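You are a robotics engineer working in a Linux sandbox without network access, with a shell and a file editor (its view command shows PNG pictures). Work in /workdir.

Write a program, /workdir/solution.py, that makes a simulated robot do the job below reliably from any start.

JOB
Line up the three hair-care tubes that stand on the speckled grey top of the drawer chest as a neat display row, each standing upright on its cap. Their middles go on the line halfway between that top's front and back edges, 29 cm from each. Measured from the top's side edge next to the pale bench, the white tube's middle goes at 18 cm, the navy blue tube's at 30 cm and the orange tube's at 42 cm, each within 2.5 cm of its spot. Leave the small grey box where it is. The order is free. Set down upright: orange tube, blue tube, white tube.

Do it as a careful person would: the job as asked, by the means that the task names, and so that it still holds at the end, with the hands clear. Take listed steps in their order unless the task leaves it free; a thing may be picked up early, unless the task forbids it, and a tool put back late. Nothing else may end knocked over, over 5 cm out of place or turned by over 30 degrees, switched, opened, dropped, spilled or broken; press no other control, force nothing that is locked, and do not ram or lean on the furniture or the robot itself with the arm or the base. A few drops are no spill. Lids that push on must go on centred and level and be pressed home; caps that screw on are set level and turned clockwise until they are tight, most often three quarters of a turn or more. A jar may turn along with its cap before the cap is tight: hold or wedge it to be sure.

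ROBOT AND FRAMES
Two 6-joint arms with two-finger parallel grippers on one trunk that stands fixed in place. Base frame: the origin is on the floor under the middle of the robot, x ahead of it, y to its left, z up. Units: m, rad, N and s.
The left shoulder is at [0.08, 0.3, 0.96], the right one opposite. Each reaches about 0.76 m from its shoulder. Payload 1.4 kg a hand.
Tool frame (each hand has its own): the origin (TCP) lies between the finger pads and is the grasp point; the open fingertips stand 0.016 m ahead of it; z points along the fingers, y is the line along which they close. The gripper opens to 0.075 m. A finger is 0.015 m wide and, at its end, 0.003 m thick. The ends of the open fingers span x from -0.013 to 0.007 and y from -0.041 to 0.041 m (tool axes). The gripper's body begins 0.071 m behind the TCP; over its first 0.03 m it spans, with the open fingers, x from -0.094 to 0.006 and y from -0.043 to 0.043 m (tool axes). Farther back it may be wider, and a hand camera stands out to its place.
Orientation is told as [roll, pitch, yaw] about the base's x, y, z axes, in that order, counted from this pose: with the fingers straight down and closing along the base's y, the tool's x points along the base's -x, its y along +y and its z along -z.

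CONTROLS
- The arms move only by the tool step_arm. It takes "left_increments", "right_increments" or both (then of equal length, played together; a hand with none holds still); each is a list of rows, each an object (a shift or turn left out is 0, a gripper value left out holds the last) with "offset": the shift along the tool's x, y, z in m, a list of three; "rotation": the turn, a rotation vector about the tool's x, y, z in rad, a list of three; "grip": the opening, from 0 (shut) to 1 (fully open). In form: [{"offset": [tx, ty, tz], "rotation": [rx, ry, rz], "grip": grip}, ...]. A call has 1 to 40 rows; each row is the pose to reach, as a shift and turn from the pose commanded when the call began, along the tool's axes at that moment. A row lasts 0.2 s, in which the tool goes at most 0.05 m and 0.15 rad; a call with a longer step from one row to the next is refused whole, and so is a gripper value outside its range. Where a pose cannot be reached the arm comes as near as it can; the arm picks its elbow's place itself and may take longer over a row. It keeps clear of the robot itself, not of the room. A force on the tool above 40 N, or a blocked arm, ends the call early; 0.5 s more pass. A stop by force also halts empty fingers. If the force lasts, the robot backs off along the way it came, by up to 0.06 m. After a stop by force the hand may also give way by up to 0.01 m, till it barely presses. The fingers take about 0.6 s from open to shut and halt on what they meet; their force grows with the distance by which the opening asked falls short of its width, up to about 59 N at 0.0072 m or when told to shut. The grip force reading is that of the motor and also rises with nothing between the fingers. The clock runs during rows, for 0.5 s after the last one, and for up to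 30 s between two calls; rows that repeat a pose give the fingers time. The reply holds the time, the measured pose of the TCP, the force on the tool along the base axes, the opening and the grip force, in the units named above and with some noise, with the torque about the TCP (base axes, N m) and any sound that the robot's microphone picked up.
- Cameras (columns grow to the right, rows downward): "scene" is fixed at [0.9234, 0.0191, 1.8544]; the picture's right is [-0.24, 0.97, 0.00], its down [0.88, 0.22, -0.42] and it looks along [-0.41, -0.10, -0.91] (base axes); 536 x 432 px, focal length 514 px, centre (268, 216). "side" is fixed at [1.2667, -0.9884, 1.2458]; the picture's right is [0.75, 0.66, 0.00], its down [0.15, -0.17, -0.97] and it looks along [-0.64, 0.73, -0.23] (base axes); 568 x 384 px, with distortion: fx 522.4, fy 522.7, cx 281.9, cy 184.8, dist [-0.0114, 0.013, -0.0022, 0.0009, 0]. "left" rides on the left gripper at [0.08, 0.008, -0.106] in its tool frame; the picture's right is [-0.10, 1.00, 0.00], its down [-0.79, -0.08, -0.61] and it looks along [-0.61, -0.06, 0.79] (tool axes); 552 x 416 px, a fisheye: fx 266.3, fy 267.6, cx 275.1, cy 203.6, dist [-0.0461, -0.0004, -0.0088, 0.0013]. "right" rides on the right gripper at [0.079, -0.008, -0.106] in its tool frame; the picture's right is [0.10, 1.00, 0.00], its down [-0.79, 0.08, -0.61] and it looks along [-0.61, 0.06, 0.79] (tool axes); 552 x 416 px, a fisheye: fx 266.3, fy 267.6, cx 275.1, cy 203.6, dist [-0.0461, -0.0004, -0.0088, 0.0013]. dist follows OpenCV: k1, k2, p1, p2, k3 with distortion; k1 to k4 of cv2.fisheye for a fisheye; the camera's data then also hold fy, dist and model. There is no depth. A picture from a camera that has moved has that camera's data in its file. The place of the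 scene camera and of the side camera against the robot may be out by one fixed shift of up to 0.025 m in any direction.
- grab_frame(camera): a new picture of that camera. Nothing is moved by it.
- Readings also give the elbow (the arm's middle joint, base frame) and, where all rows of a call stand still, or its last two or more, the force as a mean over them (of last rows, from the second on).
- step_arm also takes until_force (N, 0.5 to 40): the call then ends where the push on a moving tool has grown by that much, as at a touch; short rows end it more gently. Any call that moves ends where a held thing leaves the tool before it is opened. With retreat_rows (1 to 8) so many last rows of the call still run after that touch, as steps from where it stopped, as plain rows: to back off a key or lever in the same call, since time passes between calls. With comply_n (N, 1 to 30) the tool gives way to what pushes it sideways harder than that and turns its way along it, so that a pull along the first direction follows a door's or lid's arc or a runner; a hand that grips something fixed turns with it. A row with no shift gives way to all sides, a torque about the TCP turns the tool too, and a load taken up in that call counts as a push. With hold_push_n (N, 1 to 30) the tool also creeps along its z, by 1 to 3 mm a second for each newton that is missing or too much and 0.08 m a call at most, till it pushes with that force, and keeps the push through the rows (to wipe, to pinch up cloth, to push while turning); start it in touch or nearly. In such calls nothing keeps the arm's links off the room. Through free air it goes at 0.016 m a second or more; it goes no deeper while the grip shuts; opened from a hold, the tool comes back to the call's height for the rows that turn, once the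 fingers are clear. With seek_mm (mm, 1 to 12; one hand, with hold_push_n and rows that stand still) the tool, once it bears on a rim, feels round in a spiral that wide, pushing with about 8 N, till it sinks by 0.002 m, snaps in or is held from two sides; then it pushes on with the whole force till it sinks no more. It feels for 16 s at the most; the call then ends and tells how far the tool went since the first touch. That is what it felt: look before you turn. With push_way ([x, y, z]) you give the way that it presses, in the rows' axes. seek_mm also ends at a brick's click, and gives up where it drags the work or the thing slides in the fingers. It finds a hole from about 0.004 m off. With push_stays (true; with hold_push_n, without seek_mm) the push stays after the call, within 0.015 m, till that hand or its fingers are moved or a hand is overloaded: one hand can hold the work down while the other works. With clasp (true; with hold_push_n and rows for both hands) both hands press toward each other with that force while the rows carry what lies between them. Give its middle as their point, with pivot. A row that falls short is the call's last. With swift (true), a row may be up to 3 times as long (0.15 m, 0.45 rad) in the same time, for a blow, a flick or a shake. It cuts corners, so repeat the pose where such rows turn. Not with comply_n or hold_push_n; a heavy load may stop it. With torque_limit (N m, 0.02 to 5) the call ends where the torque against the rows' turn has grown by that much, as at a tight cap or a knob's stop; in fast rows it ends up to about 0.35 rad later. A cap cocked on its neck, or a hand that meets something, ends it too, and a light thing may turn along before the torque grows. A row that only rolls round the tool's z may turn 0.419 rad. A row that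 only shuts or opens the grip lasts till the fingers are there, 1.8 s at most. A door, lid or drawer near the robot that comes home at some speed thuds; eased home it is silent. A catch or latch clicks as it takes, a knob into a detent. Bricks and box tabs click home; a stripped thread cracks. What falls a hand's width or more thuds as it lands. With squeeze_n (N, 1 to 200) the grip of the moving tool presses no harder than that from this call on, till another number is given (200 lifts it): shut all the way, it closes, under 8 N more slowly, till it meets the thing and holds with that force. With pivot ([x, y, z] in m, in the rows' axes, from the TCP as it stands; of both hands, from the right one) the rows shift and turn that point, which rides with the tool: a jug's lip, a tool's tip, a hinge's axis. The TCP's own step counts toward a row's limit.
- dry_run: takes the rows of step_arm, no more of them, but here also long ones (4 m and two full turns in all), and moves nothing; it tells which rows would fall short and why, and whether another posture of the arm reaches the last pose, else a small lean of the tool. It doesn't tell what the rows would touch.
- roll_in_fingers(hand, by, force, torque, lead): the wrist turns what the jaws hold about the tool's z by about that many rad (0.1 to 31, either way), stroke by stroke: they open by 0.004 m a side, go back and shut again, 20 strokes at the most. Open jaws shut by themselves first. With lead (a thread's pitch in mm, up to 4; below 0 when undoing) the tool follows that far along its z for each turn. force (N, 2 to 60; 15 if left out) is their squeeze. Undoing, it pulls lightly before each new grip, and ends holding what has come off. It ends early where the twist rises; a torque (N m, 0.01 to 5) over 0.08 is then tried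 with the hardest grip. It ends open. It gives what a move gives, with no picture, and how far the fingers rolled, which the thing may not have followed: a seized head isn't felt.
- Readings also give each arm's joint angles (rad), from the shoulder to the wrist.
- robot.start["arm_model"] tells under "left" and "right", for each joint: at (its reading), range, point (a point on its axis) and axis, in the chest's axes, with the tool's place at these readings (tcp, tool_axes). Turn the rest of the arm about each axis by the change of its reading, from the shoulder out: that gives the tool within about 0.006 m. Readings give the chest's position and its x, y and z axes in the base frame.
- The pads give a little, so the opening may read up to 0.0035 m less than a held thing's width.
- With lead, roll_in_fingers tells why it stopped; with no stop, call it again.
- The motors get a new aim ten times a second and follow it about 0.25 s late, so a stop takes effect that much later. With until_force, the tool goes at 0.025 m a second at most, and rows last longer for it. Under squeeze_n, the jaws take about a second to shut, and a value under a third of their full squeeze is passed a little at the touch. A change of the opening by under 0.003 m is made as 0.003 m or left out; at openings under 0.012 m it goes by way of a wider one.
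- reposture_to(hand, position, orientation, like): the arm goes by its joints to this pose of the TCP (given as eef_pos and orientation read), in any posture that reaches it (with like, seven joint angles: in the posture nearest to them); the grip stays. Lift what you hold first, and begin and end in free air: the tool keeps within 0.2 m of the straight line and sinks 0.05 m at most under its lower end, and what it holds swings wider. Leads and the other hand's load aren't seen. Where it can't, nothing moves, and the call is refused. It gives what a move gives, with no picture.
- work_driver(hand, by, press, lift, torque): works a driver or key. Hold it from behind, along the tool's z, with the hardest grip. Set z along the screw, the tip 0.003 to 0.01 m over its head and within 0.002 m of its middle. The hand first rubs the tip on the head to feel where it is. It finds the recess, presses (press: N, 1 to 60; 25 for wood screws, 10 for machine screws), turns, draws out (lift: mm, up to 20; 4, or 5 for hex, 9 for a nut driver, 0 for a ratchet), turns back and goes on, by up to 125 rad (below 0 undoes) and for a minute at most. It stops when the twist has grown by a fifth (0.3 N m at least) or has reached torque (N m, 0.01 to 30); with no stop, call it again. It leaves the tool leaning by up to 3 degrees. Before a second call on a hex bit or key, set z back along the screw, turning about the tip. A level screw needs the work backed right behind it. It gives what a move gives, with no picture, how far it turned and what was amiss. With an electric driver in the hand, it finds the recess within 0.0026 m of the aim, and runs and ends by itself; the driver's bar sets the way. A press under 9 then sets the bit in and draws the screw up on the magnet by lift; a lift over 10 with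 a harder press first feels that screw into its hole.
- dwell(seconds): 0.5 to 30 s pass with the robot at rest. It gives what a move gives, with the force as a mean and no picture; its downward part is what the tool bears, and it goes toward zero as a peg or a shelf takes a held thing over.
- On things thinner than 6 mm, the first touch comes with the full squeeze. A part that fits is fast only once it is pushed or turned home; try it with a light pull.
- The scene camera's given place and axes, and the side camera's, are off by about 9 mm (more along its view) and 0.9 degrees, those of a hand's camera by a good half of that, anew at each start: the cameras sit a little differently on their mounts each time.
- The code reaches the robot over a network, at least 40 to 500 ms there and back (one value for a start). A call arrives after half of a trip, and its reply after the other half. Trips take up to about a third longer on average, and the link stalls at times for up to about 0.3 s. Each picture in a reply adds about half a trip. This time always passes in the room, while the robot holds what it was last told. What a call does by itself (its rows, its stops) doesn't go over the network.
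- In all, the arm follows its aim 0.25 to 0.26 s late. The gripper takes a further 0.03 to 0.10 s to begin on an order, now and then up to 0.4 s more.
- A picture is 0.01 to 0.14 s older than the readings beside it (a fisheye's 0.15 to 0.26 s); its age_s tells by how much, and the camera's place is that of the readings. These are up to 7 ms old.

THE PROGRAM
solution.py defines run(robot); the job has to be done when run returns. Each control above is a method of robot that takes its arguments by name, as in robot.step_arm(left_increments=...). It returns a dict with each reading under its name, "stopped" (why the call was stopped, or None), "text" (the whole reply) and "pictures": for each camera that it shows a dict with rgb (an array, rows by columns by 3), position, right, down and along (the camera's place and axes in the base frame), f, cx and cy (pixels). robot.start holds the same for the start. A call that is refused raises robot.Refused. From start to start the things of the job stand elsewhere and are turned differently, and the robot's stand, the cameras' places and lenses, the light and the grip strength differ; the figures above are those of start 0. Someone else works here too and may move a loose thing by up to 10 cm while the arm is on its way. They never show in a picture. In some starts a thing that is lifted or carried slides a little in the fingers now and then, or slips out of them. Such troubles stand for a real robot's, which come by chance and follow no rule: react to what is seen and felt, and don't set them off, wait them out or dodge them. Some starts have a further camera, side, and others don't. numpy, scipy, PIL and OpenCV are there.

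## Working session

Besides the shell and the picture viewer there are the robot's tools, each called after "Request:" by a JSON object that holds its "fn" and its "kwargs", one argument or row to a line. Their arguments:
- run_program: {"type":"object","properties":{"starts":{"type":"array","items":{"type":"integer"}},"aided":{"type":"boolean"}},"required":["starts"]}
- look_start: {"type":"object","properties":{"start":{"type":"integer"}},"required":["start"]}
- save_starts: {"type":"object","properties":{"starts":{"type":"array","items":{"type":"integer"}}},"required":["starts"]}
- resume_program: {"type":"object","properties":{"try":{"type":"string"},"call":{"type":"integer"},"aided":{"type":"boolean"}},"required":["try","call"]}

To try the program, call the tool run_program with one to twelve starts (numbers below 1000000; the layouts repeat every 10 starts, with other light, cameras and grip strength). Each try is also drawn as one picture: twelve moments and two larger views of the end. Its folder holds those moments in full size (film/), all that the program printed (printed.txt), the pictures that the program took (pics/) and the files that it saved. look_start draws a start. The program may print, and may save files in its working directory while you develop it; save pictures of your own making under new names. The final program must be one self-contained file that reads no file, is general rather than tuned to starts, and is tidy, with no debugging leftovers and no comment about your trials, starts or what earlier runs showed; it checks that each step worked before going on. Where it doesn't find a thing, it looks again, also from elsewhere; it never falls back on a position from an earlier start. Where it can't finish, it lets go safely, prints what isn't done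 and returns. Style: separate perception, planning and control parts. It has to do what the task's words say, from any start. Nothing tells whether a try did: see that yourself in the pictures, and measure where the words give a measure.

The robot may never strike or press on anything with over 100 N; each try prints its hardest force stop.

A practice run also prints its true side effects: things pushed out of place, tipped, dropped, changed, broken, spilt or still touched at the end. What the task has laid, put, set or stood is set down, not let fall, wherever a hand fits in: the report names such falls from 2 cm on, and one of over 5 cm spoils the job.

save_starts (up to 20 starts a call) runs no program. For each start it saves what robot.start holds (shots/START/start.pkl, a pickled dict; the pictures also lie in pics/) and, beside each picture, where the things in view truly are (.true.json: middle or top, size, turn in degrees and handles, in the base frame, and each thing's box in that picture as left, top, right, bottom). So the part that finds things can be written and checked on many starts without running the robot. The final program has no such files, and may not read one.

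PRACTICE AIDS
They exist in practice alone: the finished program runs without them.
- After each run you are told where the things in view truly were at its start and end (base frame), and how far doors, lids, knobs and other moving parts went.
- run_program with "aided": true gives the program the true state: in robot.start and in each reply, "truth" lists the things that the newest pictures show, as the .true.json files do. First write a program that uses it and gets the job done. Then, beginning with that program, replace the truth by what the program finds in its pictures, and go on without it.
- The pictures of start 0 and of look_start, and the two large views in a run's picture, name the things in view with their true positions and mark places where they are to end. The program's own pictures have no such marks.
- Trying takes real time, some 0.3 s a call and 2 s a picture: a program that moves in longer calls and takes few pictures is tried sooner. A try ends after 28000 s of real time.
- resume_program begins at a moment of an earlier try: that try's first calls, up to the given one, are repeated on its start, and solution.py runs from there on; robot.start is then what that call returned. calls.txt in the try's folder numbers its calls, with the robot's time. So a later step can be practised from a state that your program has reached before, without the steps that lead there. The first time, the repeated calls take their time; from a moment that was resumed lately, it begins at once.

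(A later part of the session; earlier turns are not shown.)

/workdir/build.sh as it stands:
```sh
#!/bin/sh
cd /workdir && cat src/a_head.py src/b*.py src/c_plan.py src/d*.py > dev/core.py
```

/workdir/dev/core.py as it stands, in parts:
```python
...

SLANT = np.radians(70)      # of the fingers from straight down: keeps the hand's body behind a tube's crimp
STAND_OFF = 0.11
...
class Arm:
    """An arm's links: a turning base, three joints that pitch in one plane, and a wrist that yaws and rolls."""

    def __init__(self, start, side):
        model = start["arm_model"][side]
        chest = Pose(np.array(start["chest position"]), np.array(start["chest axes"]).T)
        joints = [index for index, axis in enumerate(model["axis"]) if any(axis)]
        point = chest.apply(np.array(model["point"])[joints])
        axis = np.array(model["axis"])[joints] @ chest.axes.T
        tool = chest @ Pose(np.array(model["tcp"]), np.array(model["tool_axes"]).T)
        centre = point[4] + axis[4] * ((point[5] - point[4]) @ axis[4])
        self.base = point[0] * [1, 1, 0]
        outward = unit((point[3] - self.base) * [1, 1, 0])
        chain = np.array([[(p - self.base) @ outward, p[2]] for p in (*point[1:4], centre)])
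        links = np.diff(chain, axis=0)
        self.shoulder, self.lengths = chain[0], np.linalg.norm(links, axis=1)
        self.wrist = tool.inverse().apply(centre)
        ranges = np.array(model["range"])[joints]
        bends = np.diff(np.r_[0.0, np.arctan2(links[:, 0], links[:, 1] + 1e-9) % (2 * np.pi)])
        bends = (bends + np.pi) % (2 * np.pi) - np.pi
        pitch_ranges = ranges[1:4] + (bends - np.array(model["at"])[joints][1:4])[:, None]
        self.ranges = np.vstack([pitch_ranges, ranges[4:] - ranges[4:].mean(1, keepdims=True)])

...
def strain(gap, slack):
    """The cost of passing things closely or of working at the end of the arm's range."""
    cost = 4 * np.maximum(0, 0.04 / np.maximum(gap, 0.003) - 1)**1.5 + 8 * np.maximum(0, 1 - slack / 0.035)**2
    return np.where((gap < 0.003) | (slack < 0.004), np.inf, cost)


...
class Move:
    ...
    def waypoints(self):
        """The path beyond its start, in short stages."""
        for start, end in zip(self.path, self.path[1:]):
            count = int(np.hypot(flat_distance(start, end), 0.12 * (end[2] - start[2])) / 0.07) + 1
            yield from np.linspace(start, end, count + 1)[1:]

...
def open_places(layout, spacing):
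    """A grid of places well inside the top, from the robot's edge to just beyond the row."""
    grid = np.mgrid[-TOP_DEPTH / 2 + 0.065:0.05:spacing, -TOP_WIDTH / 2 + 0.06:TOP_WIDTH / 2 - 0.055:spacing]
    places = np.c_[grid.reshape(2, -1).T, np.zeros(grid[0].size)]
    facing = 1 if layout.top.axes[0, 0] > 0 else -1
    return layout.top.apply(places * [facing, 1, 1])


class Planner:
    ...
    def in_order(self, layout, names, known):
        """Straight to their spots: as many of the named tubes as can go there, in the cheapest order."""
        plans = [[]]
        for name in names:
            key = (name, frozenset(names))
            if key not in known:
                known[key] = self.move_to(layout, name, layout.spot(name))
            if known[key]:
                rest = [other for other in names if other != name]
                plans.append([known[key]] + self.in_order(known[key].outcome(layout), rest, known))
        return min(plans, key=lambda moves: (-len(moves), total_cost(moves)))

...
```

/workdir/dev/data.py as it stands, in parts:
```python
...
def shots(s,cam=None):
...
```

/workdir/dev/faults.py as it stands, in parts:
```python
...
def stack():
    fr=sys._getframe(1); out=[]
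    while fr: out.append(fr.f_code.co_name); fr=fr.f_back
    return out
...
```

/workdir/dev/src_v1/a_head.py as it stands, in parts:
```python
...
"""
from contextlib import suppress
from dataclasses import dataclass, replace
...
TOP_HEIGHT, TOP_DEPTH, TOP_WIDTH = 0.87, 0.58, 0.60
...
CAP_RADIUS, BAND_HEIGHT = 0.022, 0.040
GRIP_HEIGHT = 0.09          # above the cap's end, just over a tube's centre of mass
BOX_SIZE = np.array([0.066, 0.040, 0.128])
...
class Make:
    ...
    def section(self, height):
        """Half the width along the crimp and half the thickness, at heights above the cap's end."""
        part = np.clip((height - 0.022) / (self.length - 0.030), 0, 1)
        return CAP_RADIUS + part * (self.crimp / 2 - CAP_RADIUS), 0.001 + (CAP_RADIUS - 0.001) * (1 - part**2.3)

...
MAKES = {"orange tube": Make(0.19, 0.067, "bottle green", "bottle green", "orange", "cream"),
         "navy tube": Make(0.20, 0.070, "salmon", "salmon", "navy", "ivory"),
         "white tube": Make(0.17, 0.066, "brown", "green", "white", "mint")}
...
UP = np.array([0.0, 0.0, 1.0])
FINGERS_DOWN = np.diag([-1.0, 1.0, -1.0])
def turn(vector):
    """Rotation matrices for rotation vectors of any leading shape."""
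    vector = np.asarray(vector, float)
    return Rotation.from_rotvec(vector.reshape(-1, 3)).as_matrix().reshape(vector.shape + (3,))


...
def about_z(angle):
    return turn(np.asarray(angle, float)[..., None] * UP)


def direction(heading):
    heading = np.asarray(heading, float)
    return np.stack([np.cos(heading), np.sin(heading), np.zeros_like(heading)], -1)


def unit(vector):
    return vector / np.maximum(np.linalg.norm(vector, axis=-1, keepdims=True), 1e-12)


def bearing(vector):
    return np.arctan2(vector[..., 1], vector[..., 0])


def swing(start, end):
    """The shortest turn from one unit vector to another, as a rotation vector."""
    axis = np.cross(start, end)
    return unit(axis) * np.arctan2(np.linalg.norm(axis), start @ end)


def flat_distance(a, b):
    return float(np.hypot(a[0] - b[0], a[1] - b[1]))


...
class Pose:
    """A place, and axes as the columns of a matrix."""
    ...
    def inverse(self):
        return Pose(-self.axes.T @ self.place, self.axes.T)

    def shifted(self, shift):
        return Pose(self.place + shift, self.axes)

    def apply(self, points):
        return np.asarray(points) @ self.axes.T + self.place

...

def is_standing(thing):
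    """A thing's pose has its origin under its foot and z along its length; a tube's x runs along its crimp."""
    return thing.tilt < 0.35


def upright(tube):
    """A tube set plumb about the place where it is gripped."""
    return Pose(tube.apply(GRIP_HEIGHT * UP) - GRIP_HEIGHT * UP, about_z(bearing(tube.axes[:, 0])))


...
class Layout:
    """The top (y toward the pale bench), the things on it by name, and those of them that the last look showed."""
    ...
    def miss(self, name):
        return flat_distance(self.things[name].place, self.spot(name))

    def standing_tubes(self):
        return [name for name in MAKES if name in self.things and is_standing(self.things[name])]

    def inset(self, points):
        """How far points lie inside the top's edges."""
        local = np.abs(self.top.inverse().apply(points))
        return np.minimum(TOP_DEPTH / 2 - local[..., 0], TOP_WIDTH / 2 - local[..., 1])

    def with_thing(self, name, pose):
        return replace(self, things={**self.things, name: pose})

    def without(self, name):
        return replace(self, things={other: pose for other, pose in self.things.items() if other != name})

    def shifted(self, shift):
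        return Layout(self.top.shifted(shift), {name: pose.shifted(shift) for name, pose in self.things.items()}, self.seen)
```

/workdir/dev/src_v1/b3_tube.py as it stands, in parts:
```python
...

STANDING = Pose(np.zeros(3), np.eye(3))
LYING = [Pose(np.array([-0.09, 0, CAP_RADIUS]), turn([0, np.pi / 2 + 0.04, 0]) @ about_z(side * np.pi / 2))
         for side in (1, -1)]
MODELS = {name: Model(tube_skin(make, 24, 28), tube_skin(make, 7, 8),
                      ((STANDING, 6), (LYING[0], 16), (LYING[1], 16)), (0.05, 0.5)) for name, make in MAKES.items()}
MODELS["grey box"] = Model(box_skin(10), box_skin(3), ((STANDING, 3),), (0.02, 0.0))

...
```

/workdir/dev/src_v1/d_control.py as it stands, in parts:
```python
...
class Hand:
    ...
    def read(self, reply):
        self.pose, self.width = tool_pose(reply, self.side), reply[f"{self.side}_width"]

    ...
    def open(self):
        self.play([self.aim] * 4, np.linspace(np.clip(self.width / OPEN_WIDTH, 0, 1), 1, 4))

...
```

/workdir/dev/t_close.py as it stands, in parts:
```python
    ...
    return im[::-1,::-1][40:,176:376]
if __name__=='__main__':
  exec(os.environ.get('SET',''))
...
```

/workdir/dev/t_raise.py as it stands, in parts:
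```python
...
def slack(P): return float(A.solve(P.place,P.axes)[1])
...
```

```bash
cd /workdir && python - <<'E'
p='src/a_head.py'; s=open(p).read()
s=s.replace('''def swing(start, end):''','''def wrapped(angle):
    return (angle + np.pi) % (2 * np.pi) - np.pi


def swing(start, end):''')
s=s.replace('''def is_standing(thing):
    """A thing's pose has its origin under its foot and z along its length; a tube's x runs along its crimp."""
    return thing.tilt < 0.35


def upright(tube):
    """A tube set plumb about the place where it is gripped."""
    return Pose(tube.apply(GRIP_HEIGHT * UP) - GRIP_HEIGHT * UP, about_z(bearing(tube.axes[:, 0])))
''','''# A thing's pose has its origin under its foot and z along its length; a tube's x runs along its crimp.
# A tube rests on its cap, or on either face with its crimp a little lower than its cap.
STANDING = Pose(np.zeros(3), np.eye(3))
LYING = [Pose(np.array([-GRIP_HEIGHT, 0, 0.029]), turn([0, np.pi / 2 + 0.12, 0]) @ about_z(face * np.pi / 2))
         for face in (1, -1)]


def is_standing(thing):
    return thing.tilt < 0.35


def yaw_of(thing):
    return bearing(thing.axes[:, 0 if is_standing(thing) else 2])


def levelled(tube):
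    """A tube turned, about the place where it is gripped, to the way in which it rests on a level top."""
    posture = STANDING if is_standing(tube) else LYING[int(tube.axes[2, 1] < 0)]
    axes = about_z(yaw_of(tube)) @ posture.axes
    return Pose(tube.apply(GRIP_HEIGHT * UP) - GRIP_HEIGHT * axes[:, 2], axes)
''')
open(p,'w').write(s)

p='src/b3_tube.py'; s=open(p).read()
s=s.replace('''STANDING = Pose(np.zeros(3), np.eye(3))
LYING = [Pose(np.array([-0.09, 0, CAP_RADIUS]), turn([0, np.pi / 2 + 0.04, 0]) @ about_z(side * np.pi / 2))
         for side in (1, -1)]
''','')
open(p,'w').write(s)
E
cat > src/c_plan.py <<'E'

# ----------------------------------------------------------------------------------------------------------
# Planning
# ----------------------------------------------------------------------------------------------------------

SLANT = np.radians(70)      # of the fingers from straight down: keeps the hand's body behind a tube's crimp
LOW_GRIP = 0.024            # the tool's height over the top at a lying tube
FINGERS_CLEAR = 0.055       # backed off this far, the fingertips just pass a standing tube's crimp
LIFT = 0.015                # a tube is carried this low, so that it cannot fall far
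TRAVEL_HEIGHT = TOP_HEIGHT + 0.305      # the hand camera then clears the tallest tube
TRAVEL_RADIUS, TRAVEL_ASKEW = 0.55, np.radians(40)
HEADINGS = np.radians(np.arange(-80, 81, 8.0))
MOVE_COST = 3.0

# The open hand as balls in the tool frame: x, y, z, radius.
HAND_BALLS = np.array(
    [(x, side * y, z, radius) for side in (-1, 1) for x, y, z, radius in (
        (-0.003, 0.038, 0.008, 0.009), (-0.008, 0.036, -0.020, 0.015), (-0.010, 0.044, -0.055, 0.019),
        (-0.055, 0.044, -0.058, 0.019), (-0.018, 0.024, -0.088, 0.026), (-0.070, 0.024, -0.088, 0.026))]
    + [(-0.044, 0, -0.125, 0.034), (-0.044, 0, -0.170, 0.038), (-0.100, 0, -0.166, 0.035),
       (0.035, 0, -0.112, 0.014), (0.082, 0, -0.112, 0.022)])
FOREARM_RADIUS = 0.036


def stance(place, heading, slant=SLANT):
    """The tool's x, y, z, heading and slant, for any leading shape. In a stance the fingers close level."""
    return np.stack(np.broadcast_arrays(*np.moveaxis(place, -1, 0), heading, slant), -1)


def pose_of(stances):
    return Pose(stances[..., :3], about_z(stances[..., 3]) @ turn(stances[..., 4:] * [0, -1, 0]) @ FINGERS_DOWN)


def stance_of(tool):
    ahead = unit(np.cross(tool.axes[:, 1], UP))
    return stance(tool.place, bearing(ahead), np.arctan2(tool.axes[:, 2] @ ahead, -tool.axes[2, 2]))


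def is_low(grips):
    return grips[..., 2] < TOP_HEIGHT + (LOW_GRIP + GRIP_HEIGHT) / 2


def stand_off(grips):
    """How far back along its fingers the hand stands before and after a grip."""
    return np.where(is_low(grips), 0.075, 0.115)


def backed_off(tool, back):
    return tool.shifted(-np.asarray(back)[..., None] * tool.axes[..., 2])


class Arm:
    """An arm's links: a turning base, three joints that pitch in one plane, and a wrist that yaws and rolls."""

    def __init__(self, start, side):
        model = start["arm_model"][side]
        chest = Pose(np.array(start["chest position"]), np.array(start["chest axes"]).T)
        joints = [index for index, axis in enumerate(model["axis"]) if any(axis)]
        point = chest.apply(np.array(model["point"])[joints])
        axis = np.array(model["axis"])[joints] @ chest.axes.T
        tool = chest @ Pose(np.array(model["tcp"]), np.array(model["tool_axes"]).T)
        centre = point[4] + axis[4] * ((point[5] - point[4]) @ axis[4])
        self.base = point[0] * [1, 1, 0]
        outward = unit((point[3] - self.base) * [1, 1, 0])
        chain = np.array([[(p - self.base) @ outward, p[2]] for p in (*point[1:4], centre)])
        links = np.diff(chain, axis=0)
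        self.shoulder, self.lengths = chain[0], np.linalg.norm(links, axis=1)
        self.wrist = tool.inverse().apply(centre)
        ranges = np.array(model["range"])[joints]
        bends = wrapped(np.diff(np.r_[0.0, np.arctan2(links[:, 0], links[:, 1])]))
        pitch_ranges = ranges[1:4] + (bends - np.array(model["at"])[joints][1:4])[:, None]
        self.ranges = np.vstack([pitch_ranges, ranges[4:] - ranges[4:].mean(1, keepdims=True)])
        self.rest = stance(self.base + [0.27, 0.0, TRAVEL_HEIGHT], 0.0)

    def solve(self, stances, load=()):
        """The balls that fill forearm, hand and load, and the slack left in reach and joints (m)."""
        tool = pose_of(stances)
        centre = tool.place + tool.axes @ self.wrist
        reach = (centre - self.base) * [1, 1, 0]
        outward = unit(reach)
        across = np.cross(UP, outward)
        fingers = tool.axes[..., 2]
        last = np.arctan2((fingers * outward).sum(-1), fingers[..., 2]) % (2 * np.pi)
        upper, fore, short = self.lengths
        far = np.linalg.norm(reach, axis=-1) - short * np.sin(last) - self.shoulder[0]
        high = centre[..., 2] - short * np.cos(last) - self.shoulder[1]
        span = np.hypot(far, high)
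        first = np.arctan2(far, high) - np.arccos(np.clip((upper**2 + span**2 - fore**2) / (2 * upper * span), -1, 1))
        second = np.arctan2(far - upper * np.sin(first), high - upper * np.cos(first))
        unrolled = np.cross(across, np.sin(last)[..., None] * outward + np.cos(last)[..., None] * UP)
        angles = np.stack([first, second - first, last - second, np.arcsin(np.clip((fingers * across).sum(-1), -1, 1)),
                           np.arccos(np.clip((tool.axes[..., 0] * unrolled).sum(-1), -1, 1))], -1)
        play = np.minimum(angles - self.ranges[:, 0], self.ranges[:, 1] - angles).min(-1)
        back = fore * np.array([0.0, 0.25, 0.5])
        out = (self.shoulder[0] + far)[..., None] - back * np.sin(second)[..., None]
        height = (self.shoulder[1] + high)[..., None] - back * np.cos(second)[..., None]
        forearm = self.base + out[..., None] * outward[..., None, :] + height[..., None] * UP
        borne = np.vstack([HAND_BALLS, *load])
        centres = np.concatenate([forearm, tool.place[..., None, :] + borne[:, :3] @ np.swapaxes(tool.axes, -1, -2)], -2)
        return Balls(centres, np.r_[[FOREARM_RADIUS] * 3, borne[:, 3]]), np.minimum(upper + fore - span, 0.35 * play)

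    def polar(self, places):
        """The distance and the bearing of places from the arm's base."""
        reach = places[..., :2] - self.base[:2]
        return np.linalg.norm(reach, axis=-1), bearing(reach)

    def ascent(self, low):
        """Two stances that lead up to the travel height. Few stances are in reach there, so the hand turns early."""
        radius, radial = self.polar(low)
        askew = wrapped(low[..., 3] - radial)
        place = self.base + np.minimum(radius, TRAVEL_RADIUS)[..., None] * direction(radial) + TRAVEL_HEIGHT * UP
        high = stance(place, low[..., 3] - askew + np.clip(askew, -TRAVEL_ASKEW, TRAVEL_ASKEW))
        return low + (high - low) * [0.2, 0.2, 0.2, 0.6, 0.6], high

    def overlook(self, place):
        """A stance near rest, still above all things, from which the hand's camera sees the top round a place."""
        return stance(self.rest[:3] - 0.045 * UP, bearing(place - self.rest[:3]), np.radians(45))

    def low_grips(self, spots, along, sense, slant):
        """Stances across tubes that lie at spots (x, y, yaw), this far toward the crimp and heading either way."""
        place = spots * [1, 1, 0] + along * direction(spots[..., 2]) + (TOP_HEIGHT + LOW_GRIP) * UP
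        radial = self.polar(place)[1]
        return stance(place, radial + wrapped(spots[..., 2] + sense - radial), slant)

    def raising(self, spots, outward, turning):
        """Paths that swing lying tubes up onto their caps, while the hand moves outward and turns to face away."""
        first = self.low_grips(spots, 0.0, 0.0, SLANT - LYING[0].tilt)
        radial = self.polar(first)[1]
        place = first[..., :3] + outward * direction(radial) + (GRIP_HEIGHT - LOW_GRIP) * UP
        last = stance(place, first[..., 3] + turning * (radial - first[..., 3]))
        return np.array([first, first + (last - first) * [0.5, 0.5, 0.85, 0.5, 0.5], last])


@dataclass(frozen=True)
class Balls:
    """Sets of balls that all have the same radii."""
    centres: np.ndarray
    radii: np.ndarray

    def clearance(self, posts):
        """The least gap to upright posts (x, y, radius, top), for each set."""
        gap = np.full(self.centres.shape[:-1], np.inf)
        for x, y, radius, top in posts:
            beside = np.hypot(self.centres[..., 0] - x, self.centres[..., 1] - y) - radius
            above = self.centres[..., 2] - top
            gap = np.minimum(gap, np.where(above > 0, np.hypot(np.maximum(beside, 0), above), beside))
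        return (gap - self.radii).min(-1)


def posts_of(name, pose):
    """A thing as upright posts that enclose it."""
    if name not in MAKES:
        tops, radii = pose.apply([(x * BOX_SIZE[0], 0, BOX_SIZE[2]) for x in (-0.25, 0.25)]), [0.65 * BOX_SIZE[1]] * 2
    elif is_standing(pose):
        wing, length = MAKES[name].crimp / 2 - 0.012, MAKES[name].length
        tops, radii = pose.apply([(x, 0, length) for x in (-wing, 0, wing)]), [0.012, CAP_RADIUS, 0.012]
    else:
        balls = balls_of(name, pose)
        tops, radii = balls[:, :3] + CAP_RADIUS * UP, balls[:, 3]
    return np.c_[tops[:, :2], radii, tops[:, 2]]


def balls_of(name, pose):
    """A tube as balls (x, y, z, radius) along its axis."""
    heights = np.linspace(0.018, MAKES[name].length - 0.024, 5)
    return np.c_[pose.apply(heights[:, None] * UP), MAKES[name].section(heights)[0]]


def strain(gap, slack):
    """The cost of passing things closely or of working at the end of the arm's range."""
    cost = 4 * np.maximum(0, 0.04 / np.maximum(gap, 0.003) - 1)**1.5 + 8 * np.maximum(0, 1 - slack / 0.035)**2
    return np.where((gap < 0.003) | (slack < 0.004), np.inf, cost)


@dataclass(frozen=True)
class Move:
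    """One hand grips a tube at the first of three stances and takes it along them, low over the top."""
    name: str
    side: str
    start: Pose
    path: np.ndarray
    cost: float

    @property
    def is_drag(self):
        return is_low(self.path).all()

    def waypoints(self):
        """The path beyond its start, in short stages."""
        for start, end in zip(self.path, self.path[1:]):
            count = int(np.linalg.norm((end - start) * [1, 1, 1, 0.12, 0.12]) / 0.07) + 1
            yield from np.linspace(start, end, count + 1)[1:]

    def tube_at(self, point):
        return pose_of(point) @ pose_of(self.path[0]).inverse() @ self.start

    def outcome(self, layout):
        return layout.with_thing(self.name, self.tube_at(self.path[-1]))


def total_cost(moves):
    return sum(move.cost for move in moves)


def cheapest(moves):
    return min((move for move in moves if move and move.cost < np.inf), key=lambda move: move.cost, default=None)


def outcome(layout, moves):
    for move in moves:
        layout = move.outcome(layout)
    return layout


def open_places(layout, spacing=0.05):
    """A grid of places well inside the top, from the robot's edge to just beyond the row."""
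    grid = np.mgrid[-TOP_DEPTH / 2 + 0.065:0.05:spacing, -TOP_WIDTH / 2 + 0.06:TOP_WIDTH / 2 - 0.055:spacing]
    places = np.c_[grid.reshape(2, -1).T, np.zeros(grid[0].size)]
    facing = 1 if layout.top.axes[0, 0] > 0 else -1
    return layout.top.apply(places * [facing, 1, 1])


def edge_cost(layout, places):
    return 40 * np.maximum(0.0, 0.1 - layout.inset(places))


class Handling:
    """Rates and picks the ways in which one arm can handle one tube among the other things."""

    def __init__(self, arms, side, layout, name):
        self.arm, self.side, self.layout, self.name = arms[side], side, layout, name
        self.tube = layout.things[name]
        robot = [(*self.arm.base[:2], 0.06, TOP_HEIGHT + 0.1)]
        robot += [(*arm.rest[:2] - [0.06, 0], 0.08, TOP_HEIGHT + 0.6) for arm in arms.values() if arm is not self.arm]
        self.posts = np.vstack([robot, *(posts_of(*item) for item in layout.without(name).things.items())])

    def lane(self, grips, back=None):
        """Balls and slack of the open hand between grips, their stand-offs and the travel height."""
        tool = backed_off(pose_of(grips), stand_off(grips) if back is None else back)
        off = stance(tool.place, grips[..., 3], grips[..., 4])
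        middle, high = self.arm.ascent(off)
        return self.arm.solve(np.concatenate([np.linspace(grips, off, 5), np.linspace(middle, high, 4)]))

    def leg(self, starts, ends, held):
        """Balls and slack of the arm and its tube on straight legs between stances."""
        return self.arm.solve(np.linspace(starts, ends, 10), balls_of(self.name, held))

    def strain(self, balls, slack):
        return strain(balls.clearance(self.posts).min(0), slack.min(0))

    def leg_costs(self, starts, ends, held):
        way = ends - starts
        length = 3 * np.linalg.norm(way[..., :2], axis=-1) + 0.3 * np.abs(way[..., 3])
        return self.strain(*self.leg(starts, ends, held)) / 2 + length

    def path_costs(self, paths, held):
        return MOVE_COST + (self.strain(*self.lane(paths[::2])) + self.leg_costs(paths[:-1], paths[1:], held)).sum(0)

    def best_grips(self, foot):
        """Up to three grips on a tube that stands at a place, and their costs."""
        grips = stance(foot + GRIP_HEIGHT * UP, HEADINGS)
        costs = self.strain(*self.lane(grips)) + (HEADINGS - self.arm.polar(foot)[1])**2
        order = [k for k in np.argsort(costs)[:3] if np.isfinite(costs[k])]
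        return grips[order], costs[order]

    def room_behind(self, grip):
        """How far a hand that lets go best backs off before it rises."""
        backs = np.linspace(stand_off(grip), FINGERS_CLEAR, 7)
        gaps = self.lane(np.tile(grip, (len(backs), 1)), backs)[0].clearance(self.posts)
        return backs[np.minimum(gaps.min(0), backs - FINGERS_CLEAR).round(3).argmax()]

    def carry(self, end, heading=None):
        """The cheapest move of the standing tube to a place, straight or round one corner; None if it has none."""
        start, best = self.tube.place, None
        takes = self.best_grips(start) if heading is None else (stance(start + GRIP_HEIGHT * UP, [heading]), np.zeros(1))
        leaves = self.best_grips(end)
        if not len(takes[0]) or not len(leaves[0]):
            return None
        held = pose_of(takes[0][0]).inverse() @ self.tube
        for places in (start + end)[None] / 2, open_places(self.layout):
            headings = self.arm.polar(places)[1] + np.radians([-32, -16, 0, 16, 32])[:, None]
            corners = stance(places + GRIP_HEIGHT * UP, headings).reshape(-1, 5)
            firsts, lasts = (costs[:, None] + self.leg_costs(grips[:, None], corners, held) for grips, costs in (takes, leaves))
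            costs = MOVE_COST + firsts.min(0) + lasts.min(0)
            k = costs.argmin()
            path = np.array([takes[0][firsts[:, k].argmin()], corners[k], leaves[0][lasts[:, k].argmin()]])
            best = cheapest([best, Move(self.name, self.side, self.tube, path, float(costs[k]))])
            if best and best.cost < MOVE_COST + takes[1][0] + leaves[1][0] + 3 * flat_distance(start, end) + 0.4:
                break
        return best

    def raisings(self, spots):
        """For spots (x, y, yaw) where the tube may lie, the best paths that stand it up, and their costs."""
        paths = np.stack([self.arm.raising(spots, outward, turning) for outward in (0, 0.06) for turning in (0.4, 0.7)], 1)
        held = pose_of(stance(LOW_GRIP * UP, 0.0, SLANT - LYING[0].tilt)).inverse() @ LYING[0]
        costs = self.path_costs(paths, held) + edge_cost(self.layout, paths[-1, ..., :3])
        return paths[:, costs.argmin(0), np.arange(len(spots))], costs.min(0)

    def drags(self, start, spots, spot_costs):
        """For each grip on the tube that lies at start, the best drag to one of the spots."""
        for grip in itertools.product((-0.06, -0.02, 0.03), (0.0, np.pi), np.radians([0, 15, 30, 45])):
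            first, lasts = self.arm.low_grips(start, *grip), self.arm.low_grips(spots, *grip)
            if self.strain(*self.lane(first)) < np.inf:
                paths = np.linspace(first, lasts, 3)
                costs = self.path_costs(paths, pose_of(first).inverse() @ self.tube) + spot_costs
                yield Move(self.name, self.side, self.tube, paths[:, costs.argmin()], float(costs.min()))


class Planner:
    """Puts moves together into plans."""

    def __init__(self, arms):
        self.arms = arms

    def handlings(self, layout, name):
        return [Handling(self.arms, side, layout, name) for side in self.arms]

    def move_to(self, layout, name, end):
        return cheapest(handling.carry(end) for handling in self.handlings(layout, name))

    def in_order(self, layout, names, known=None):
        """Straight to their spots: as many of the named tubes as can go there, in the cheapest order."""
        plans, known = [[]], {} if known is None else known
        for name in names:
            key = (name, frozenset(names))
            if key not in known:
                known[key] = self.move_to(layout, name, layout.spot(name))
            if known[key]:
                rest = [other for other in names if other != name]
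                plans.append([known[key]] + self.in_order(known[key].outcome(layout), rest, known))
        return min(plans, key=lambda moves: (-len(moves), total_cost(moves)))

    def raising(self, layout, name):
        """The move that stands a lying tube up where it is, or None."""
        tube, moves = layout.things[name], []
        for handling in self.handlings(layout, name):
            paths, costs = handling.raisings(spot_of(tube)[None])
            moves.append(Move(name, handling.side, tube, paths[:, 0], float(costs[0])))
        return cheapest(moves)

    def rescue(self, layout, names):
        """The moves that stand the named lying tube up, after a drag to a better spot if that pays."""
        name, = names
        handlings, places = self.handlings(layout, name), open_places(layout, 0.035)
        spots, costs = [], []
        for handling in handlings:
            radius, radial = handling.arm.polar(places)
            spots.append(np.vstack([np.c_[places[:, :2], radial + askew][radius < 0.5]
                                    for askew in np.radians([-102, -90, -78, 78, 90, 102])]))
            costs.append(handling.raisings(spots[-1])[1])
        spots, costs = np.vstack(spots), np.concatenate(costs)
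        spots, costs = spots[costs < np.inf], costs[costs < np.inf]
        drags = (drag for handling in handlings for drag in handling.drags(spot_of(layout.things[name]), spots, costs))
        first = cheapest([self.raising(layout, name), *(drags if len(spots) else [])])
        if first is None or not first.is_drag:
            return [first] if first else []
        second = self.raising(first.outcome(layout), name)
        return [replace(first, cost=first.cost - second.cost), second] if second else []

    def swept(self, layout, moves):
        """The balls that the arm and its tube pass through in these moves."""
        for move in moves:
            handling = Handling(self.arms, move.side, layout, move.name)
            yield handling.lane(move.path[::2])[0]
            yield handling.leg(move.path[:-1], move.path[1:], pose_of(move.path[0]).inverse() @ move.start)[0]

    def with_parking(self, layout, parked, between):
        """Plans that park one tube out of the way of some moves, make those, and bring it to its spot last."""
        swept, after = list(self.swept(layout, between)), outcome(layout, between)
        tube, spot = layout.things[parked], layout.spot(parked)
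        options = []
        for place in open_places(layout):
            post = (*place[:2], 0.033, TOP_HEIGHT + MAKES[parked].length)
            gap = min((balls.clearance([post]).min() for balls in swept), default=np.inf)
            lanes = [min((cost for handling in self.handlings(state, parked) for cost in handling.best_grips(place)[1]),
                         default=np.inf) for state in (layout, after)]
            extra = float(strain(gap, np.inf) + edge_cost(layout, place))
            detour = flat_distance(tube.place, place) + flat_distance(place, spot)
            if np.isfinite(extra + sum(lanes)) and flat_distance(tube.place, place) > 0.04:
                options.append((extra + sum(lanes) + 3 * detour, extra, place))
        for _, extra, place in sorted(options, key=lambda option: option[0])[:8]:
            aside = self.move_to(layout, parked, place)
            back = aside and self.move_to(aside.outcome(after), parked, spot)
            if back:
                yield [replace(aside, cost=aside.cost + extra), *between, back]

    def best_plan(self, layout, names, planning):
        """The best plan for the named tubes, with one standing tube parked out of the way if that helps."""
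        def rank(moves):
            return len(set(names) - {move.name for move in moves}), total_cost(moves)

        plans = [planning(layout, names)]
        if rank(plans[0]) > (0, (len(plans[0]) + 1) * (MOVE_COST + 1)):
            for parked in layout.standing_tubes():
                between = planning(layout.without(parked), [name for name in names if name != parked])
                if between or parked in names:
                    plans.extend(self.with_parking(layout, parked, between))
        return min(plans, key=rank)

    def next_move(self, layout, names):
        """The next move for the named tubes, or None. A fallen tube is stood up as soon as it can be."""
        standing = [name for name in names if name in layout.standing_tubes()]
        tasks = [([name], self.rescue) for name in names if name not in standing] + [(standing, self.in_order)]
        for task in tasks:
            moves = self.best_plan(layout, *task)
            if moves:
                return moves[0]
        return None

E
python - <<'E'
p='/workdir/src/a_head.py'; s=open(p).read()
s=s.replace("from contextlib import suppress","import itertools\nfrom contextlib import suppress")
s=s.replace('''def yaw_of(thing):
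    return bearing(thing.axes[:, 0 if is_standing(thing) else 2])


def levelled(tube):
    """A tube turned, about the place where it is gripped, to the way in which it rests on a level top."""
    posture = STANDING if is_standing(tube) else LYING[int(tube.axes[2, 1] < 0)]
    axes = about_z(yaw_of(tube)) @ posture.axes
''','''def posture_of(thing):
    return STANDING if is_standing(thing) else LYING[int(thing.axes[2, 1] < 0)]


def spot_of(thing):
    """The x, y and yaw at which a thing rests in its posture."""
    return np.r_[thing.apply(GRIP_HEIGHT * UP)[:2], bearing(thing.axes[:, 0 if is_standing(thing) else 2])]


def levelled(tube):
    """A tube turned, about the place where it is gripped, to the way in which it rests on a level top."""
    axes = about_z(spot_of(tube)[2]) @ posture_of(tube).axes
''')
open(p,'w').write(s)
E
./build.sh; cd dev; cat > t_first.py <<'E'
from data import *
import time
def layout(s):
    st=start(s); e=shots(s,('scene',))[0]; b=e['box']
    L=S.Layout(S.Pose(e['top'],np.eye(3)),{**{n:S.Pose(np.r_[p.place[:2],.87],p.axes) for n,p in e['tubes'].items()},'grey box':S.Pose(np.r_[b['centre'][:2],.87],S.about_z(np.radians(b['yaw'])))})
    return L,S.Planner({h:S.Arm(st,h) for h in S.SIDES})
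if __name__=='__main__':
  print([(l.axes[2,1].round(2),S.posture_of(l) is l) for l in S.LYING])
  for s in range(10):
    L,P=layout(s); o=f'{s} '; t0=time.time()
    for k in range(6):
        names=[n for n in S.MAKES if L.miss(n)>.015]
        if not names: break
        m=P.next_move(L,names); H=S.Handling(P.arms,m.side,L,m.name); g=[]
        for p in m.path[::2]:
            balls,sl=H.lane(p); c=balls.clearance(H.posts); g+=[c[:4].min(),c[4:].min(),sl.min()]
        balls,sl=H.leg(m.path[:-1],m.path[1:],S.pose_of(m.path[0]).inverse()@m.start); g+=[balls.clearance(H.posts).min()]
        o+=f"\n   {m.name[0]}{m.side[0]} c{m.cost:4.1f} {np.round(np.array(g)*1e3).astype(int)}"; L=m.outcome(L)
    print(o.replace('\n',' |'),f'{time.time()-t0:.1f}s')
E
python t_first.py; cat /tmp/first_before.txt
```

```text
0  |   ol c 7.7 [41 98 84 22 35 42 24 66] |   nl c 3.4 [138 124 143  40 131  73  40  57] |   wl c 4.2 [ 55 126  62  44 135  97  37  38]
1  |   or c 5.3 [ 49  96 134  37  32  25  38  68] |   nl c 3.4 [153 142 128  44 143  58  44  57] |   wl c 4.4 [ 63  83  33  47 146  85  41  38]
2  |   or c 4.4 [ 37  67  39  70 112 138  37  39] |   wl c 3.9 [45 99 98 44 59 45 45 74] |   or c 3.6 [125 109 133 170 198  63 170 188] |   nl c 4.3 [ 91 132 136  36  83  41  36  53]
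3  |   or c 9.9 [ 37  67 137  42  46  16  22  45] |   nl c 3.7 [108  93 105  43 118  55  43  50] |   wl c 4.1 [ 72 106  86  45 145  84  42  40]
4  |   ol c 4.6 [41 98 72 31 35 39 34 68] |   nl c 3.4 [142 128 140  40 129  73  40  57] |   wl c 4.3 [ 65 109  51  44 135  97  37  38]
5  |   ol c 5.5 [ 41  98 114  27  26  42  39  68] |   nl c 3.6 [ 96  85  87  40 118  73  40  51] |   wl c 4.1 [106 138 106  44 135  97  41  42]
6  |   or c10.8 [ 43  82 135  47  43  13  18  39] |   nr c 5.6 [130 128  97  32  63  30  32  26] |   wl c 4.2 [ 82  99  73  49 135  60  38  36]
7  |   ol c 4.3 [ 41  98 145  69  92  79  38  46] |   wl c 3.9 [ 83 132 115  40  55  72  54 104] |   nl c 4.2 [ 83 105 127  43  95  38  40  53] |   or c 3.6 [ 90  81  78  41 112  92  41  59]
8  |   or c 3.8 [ 49  96 132  36  39  74  39  68] |   nl c 3.4 [117 140 130  40 127  73  40  57] |   wl c 4.5 [ 83  89  38  42 135  97  37  38]
9  |   ol c 5.2 [41 98 83 31 35 27 34 68] |   nl c 3.4 [145 143 126  40 129  56  40  57] |   wl c 4.3 [ 66 145  49  44 124  76  43  56]Traceback (most recent call last):
  File "/workdir/dev/t_first.py", line 1, in <module>
    from data import *
  File "/workdir/dev/data.py", line 3, in <module>
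    import core as S, aid
  File "/workdir/dev/core.py", line 1237, in <module>
    def backed_off(tool, back=STAND_OFF):
                              ^^^^^^^^^
NameError: name 'STAND_OFF' is not defined
```

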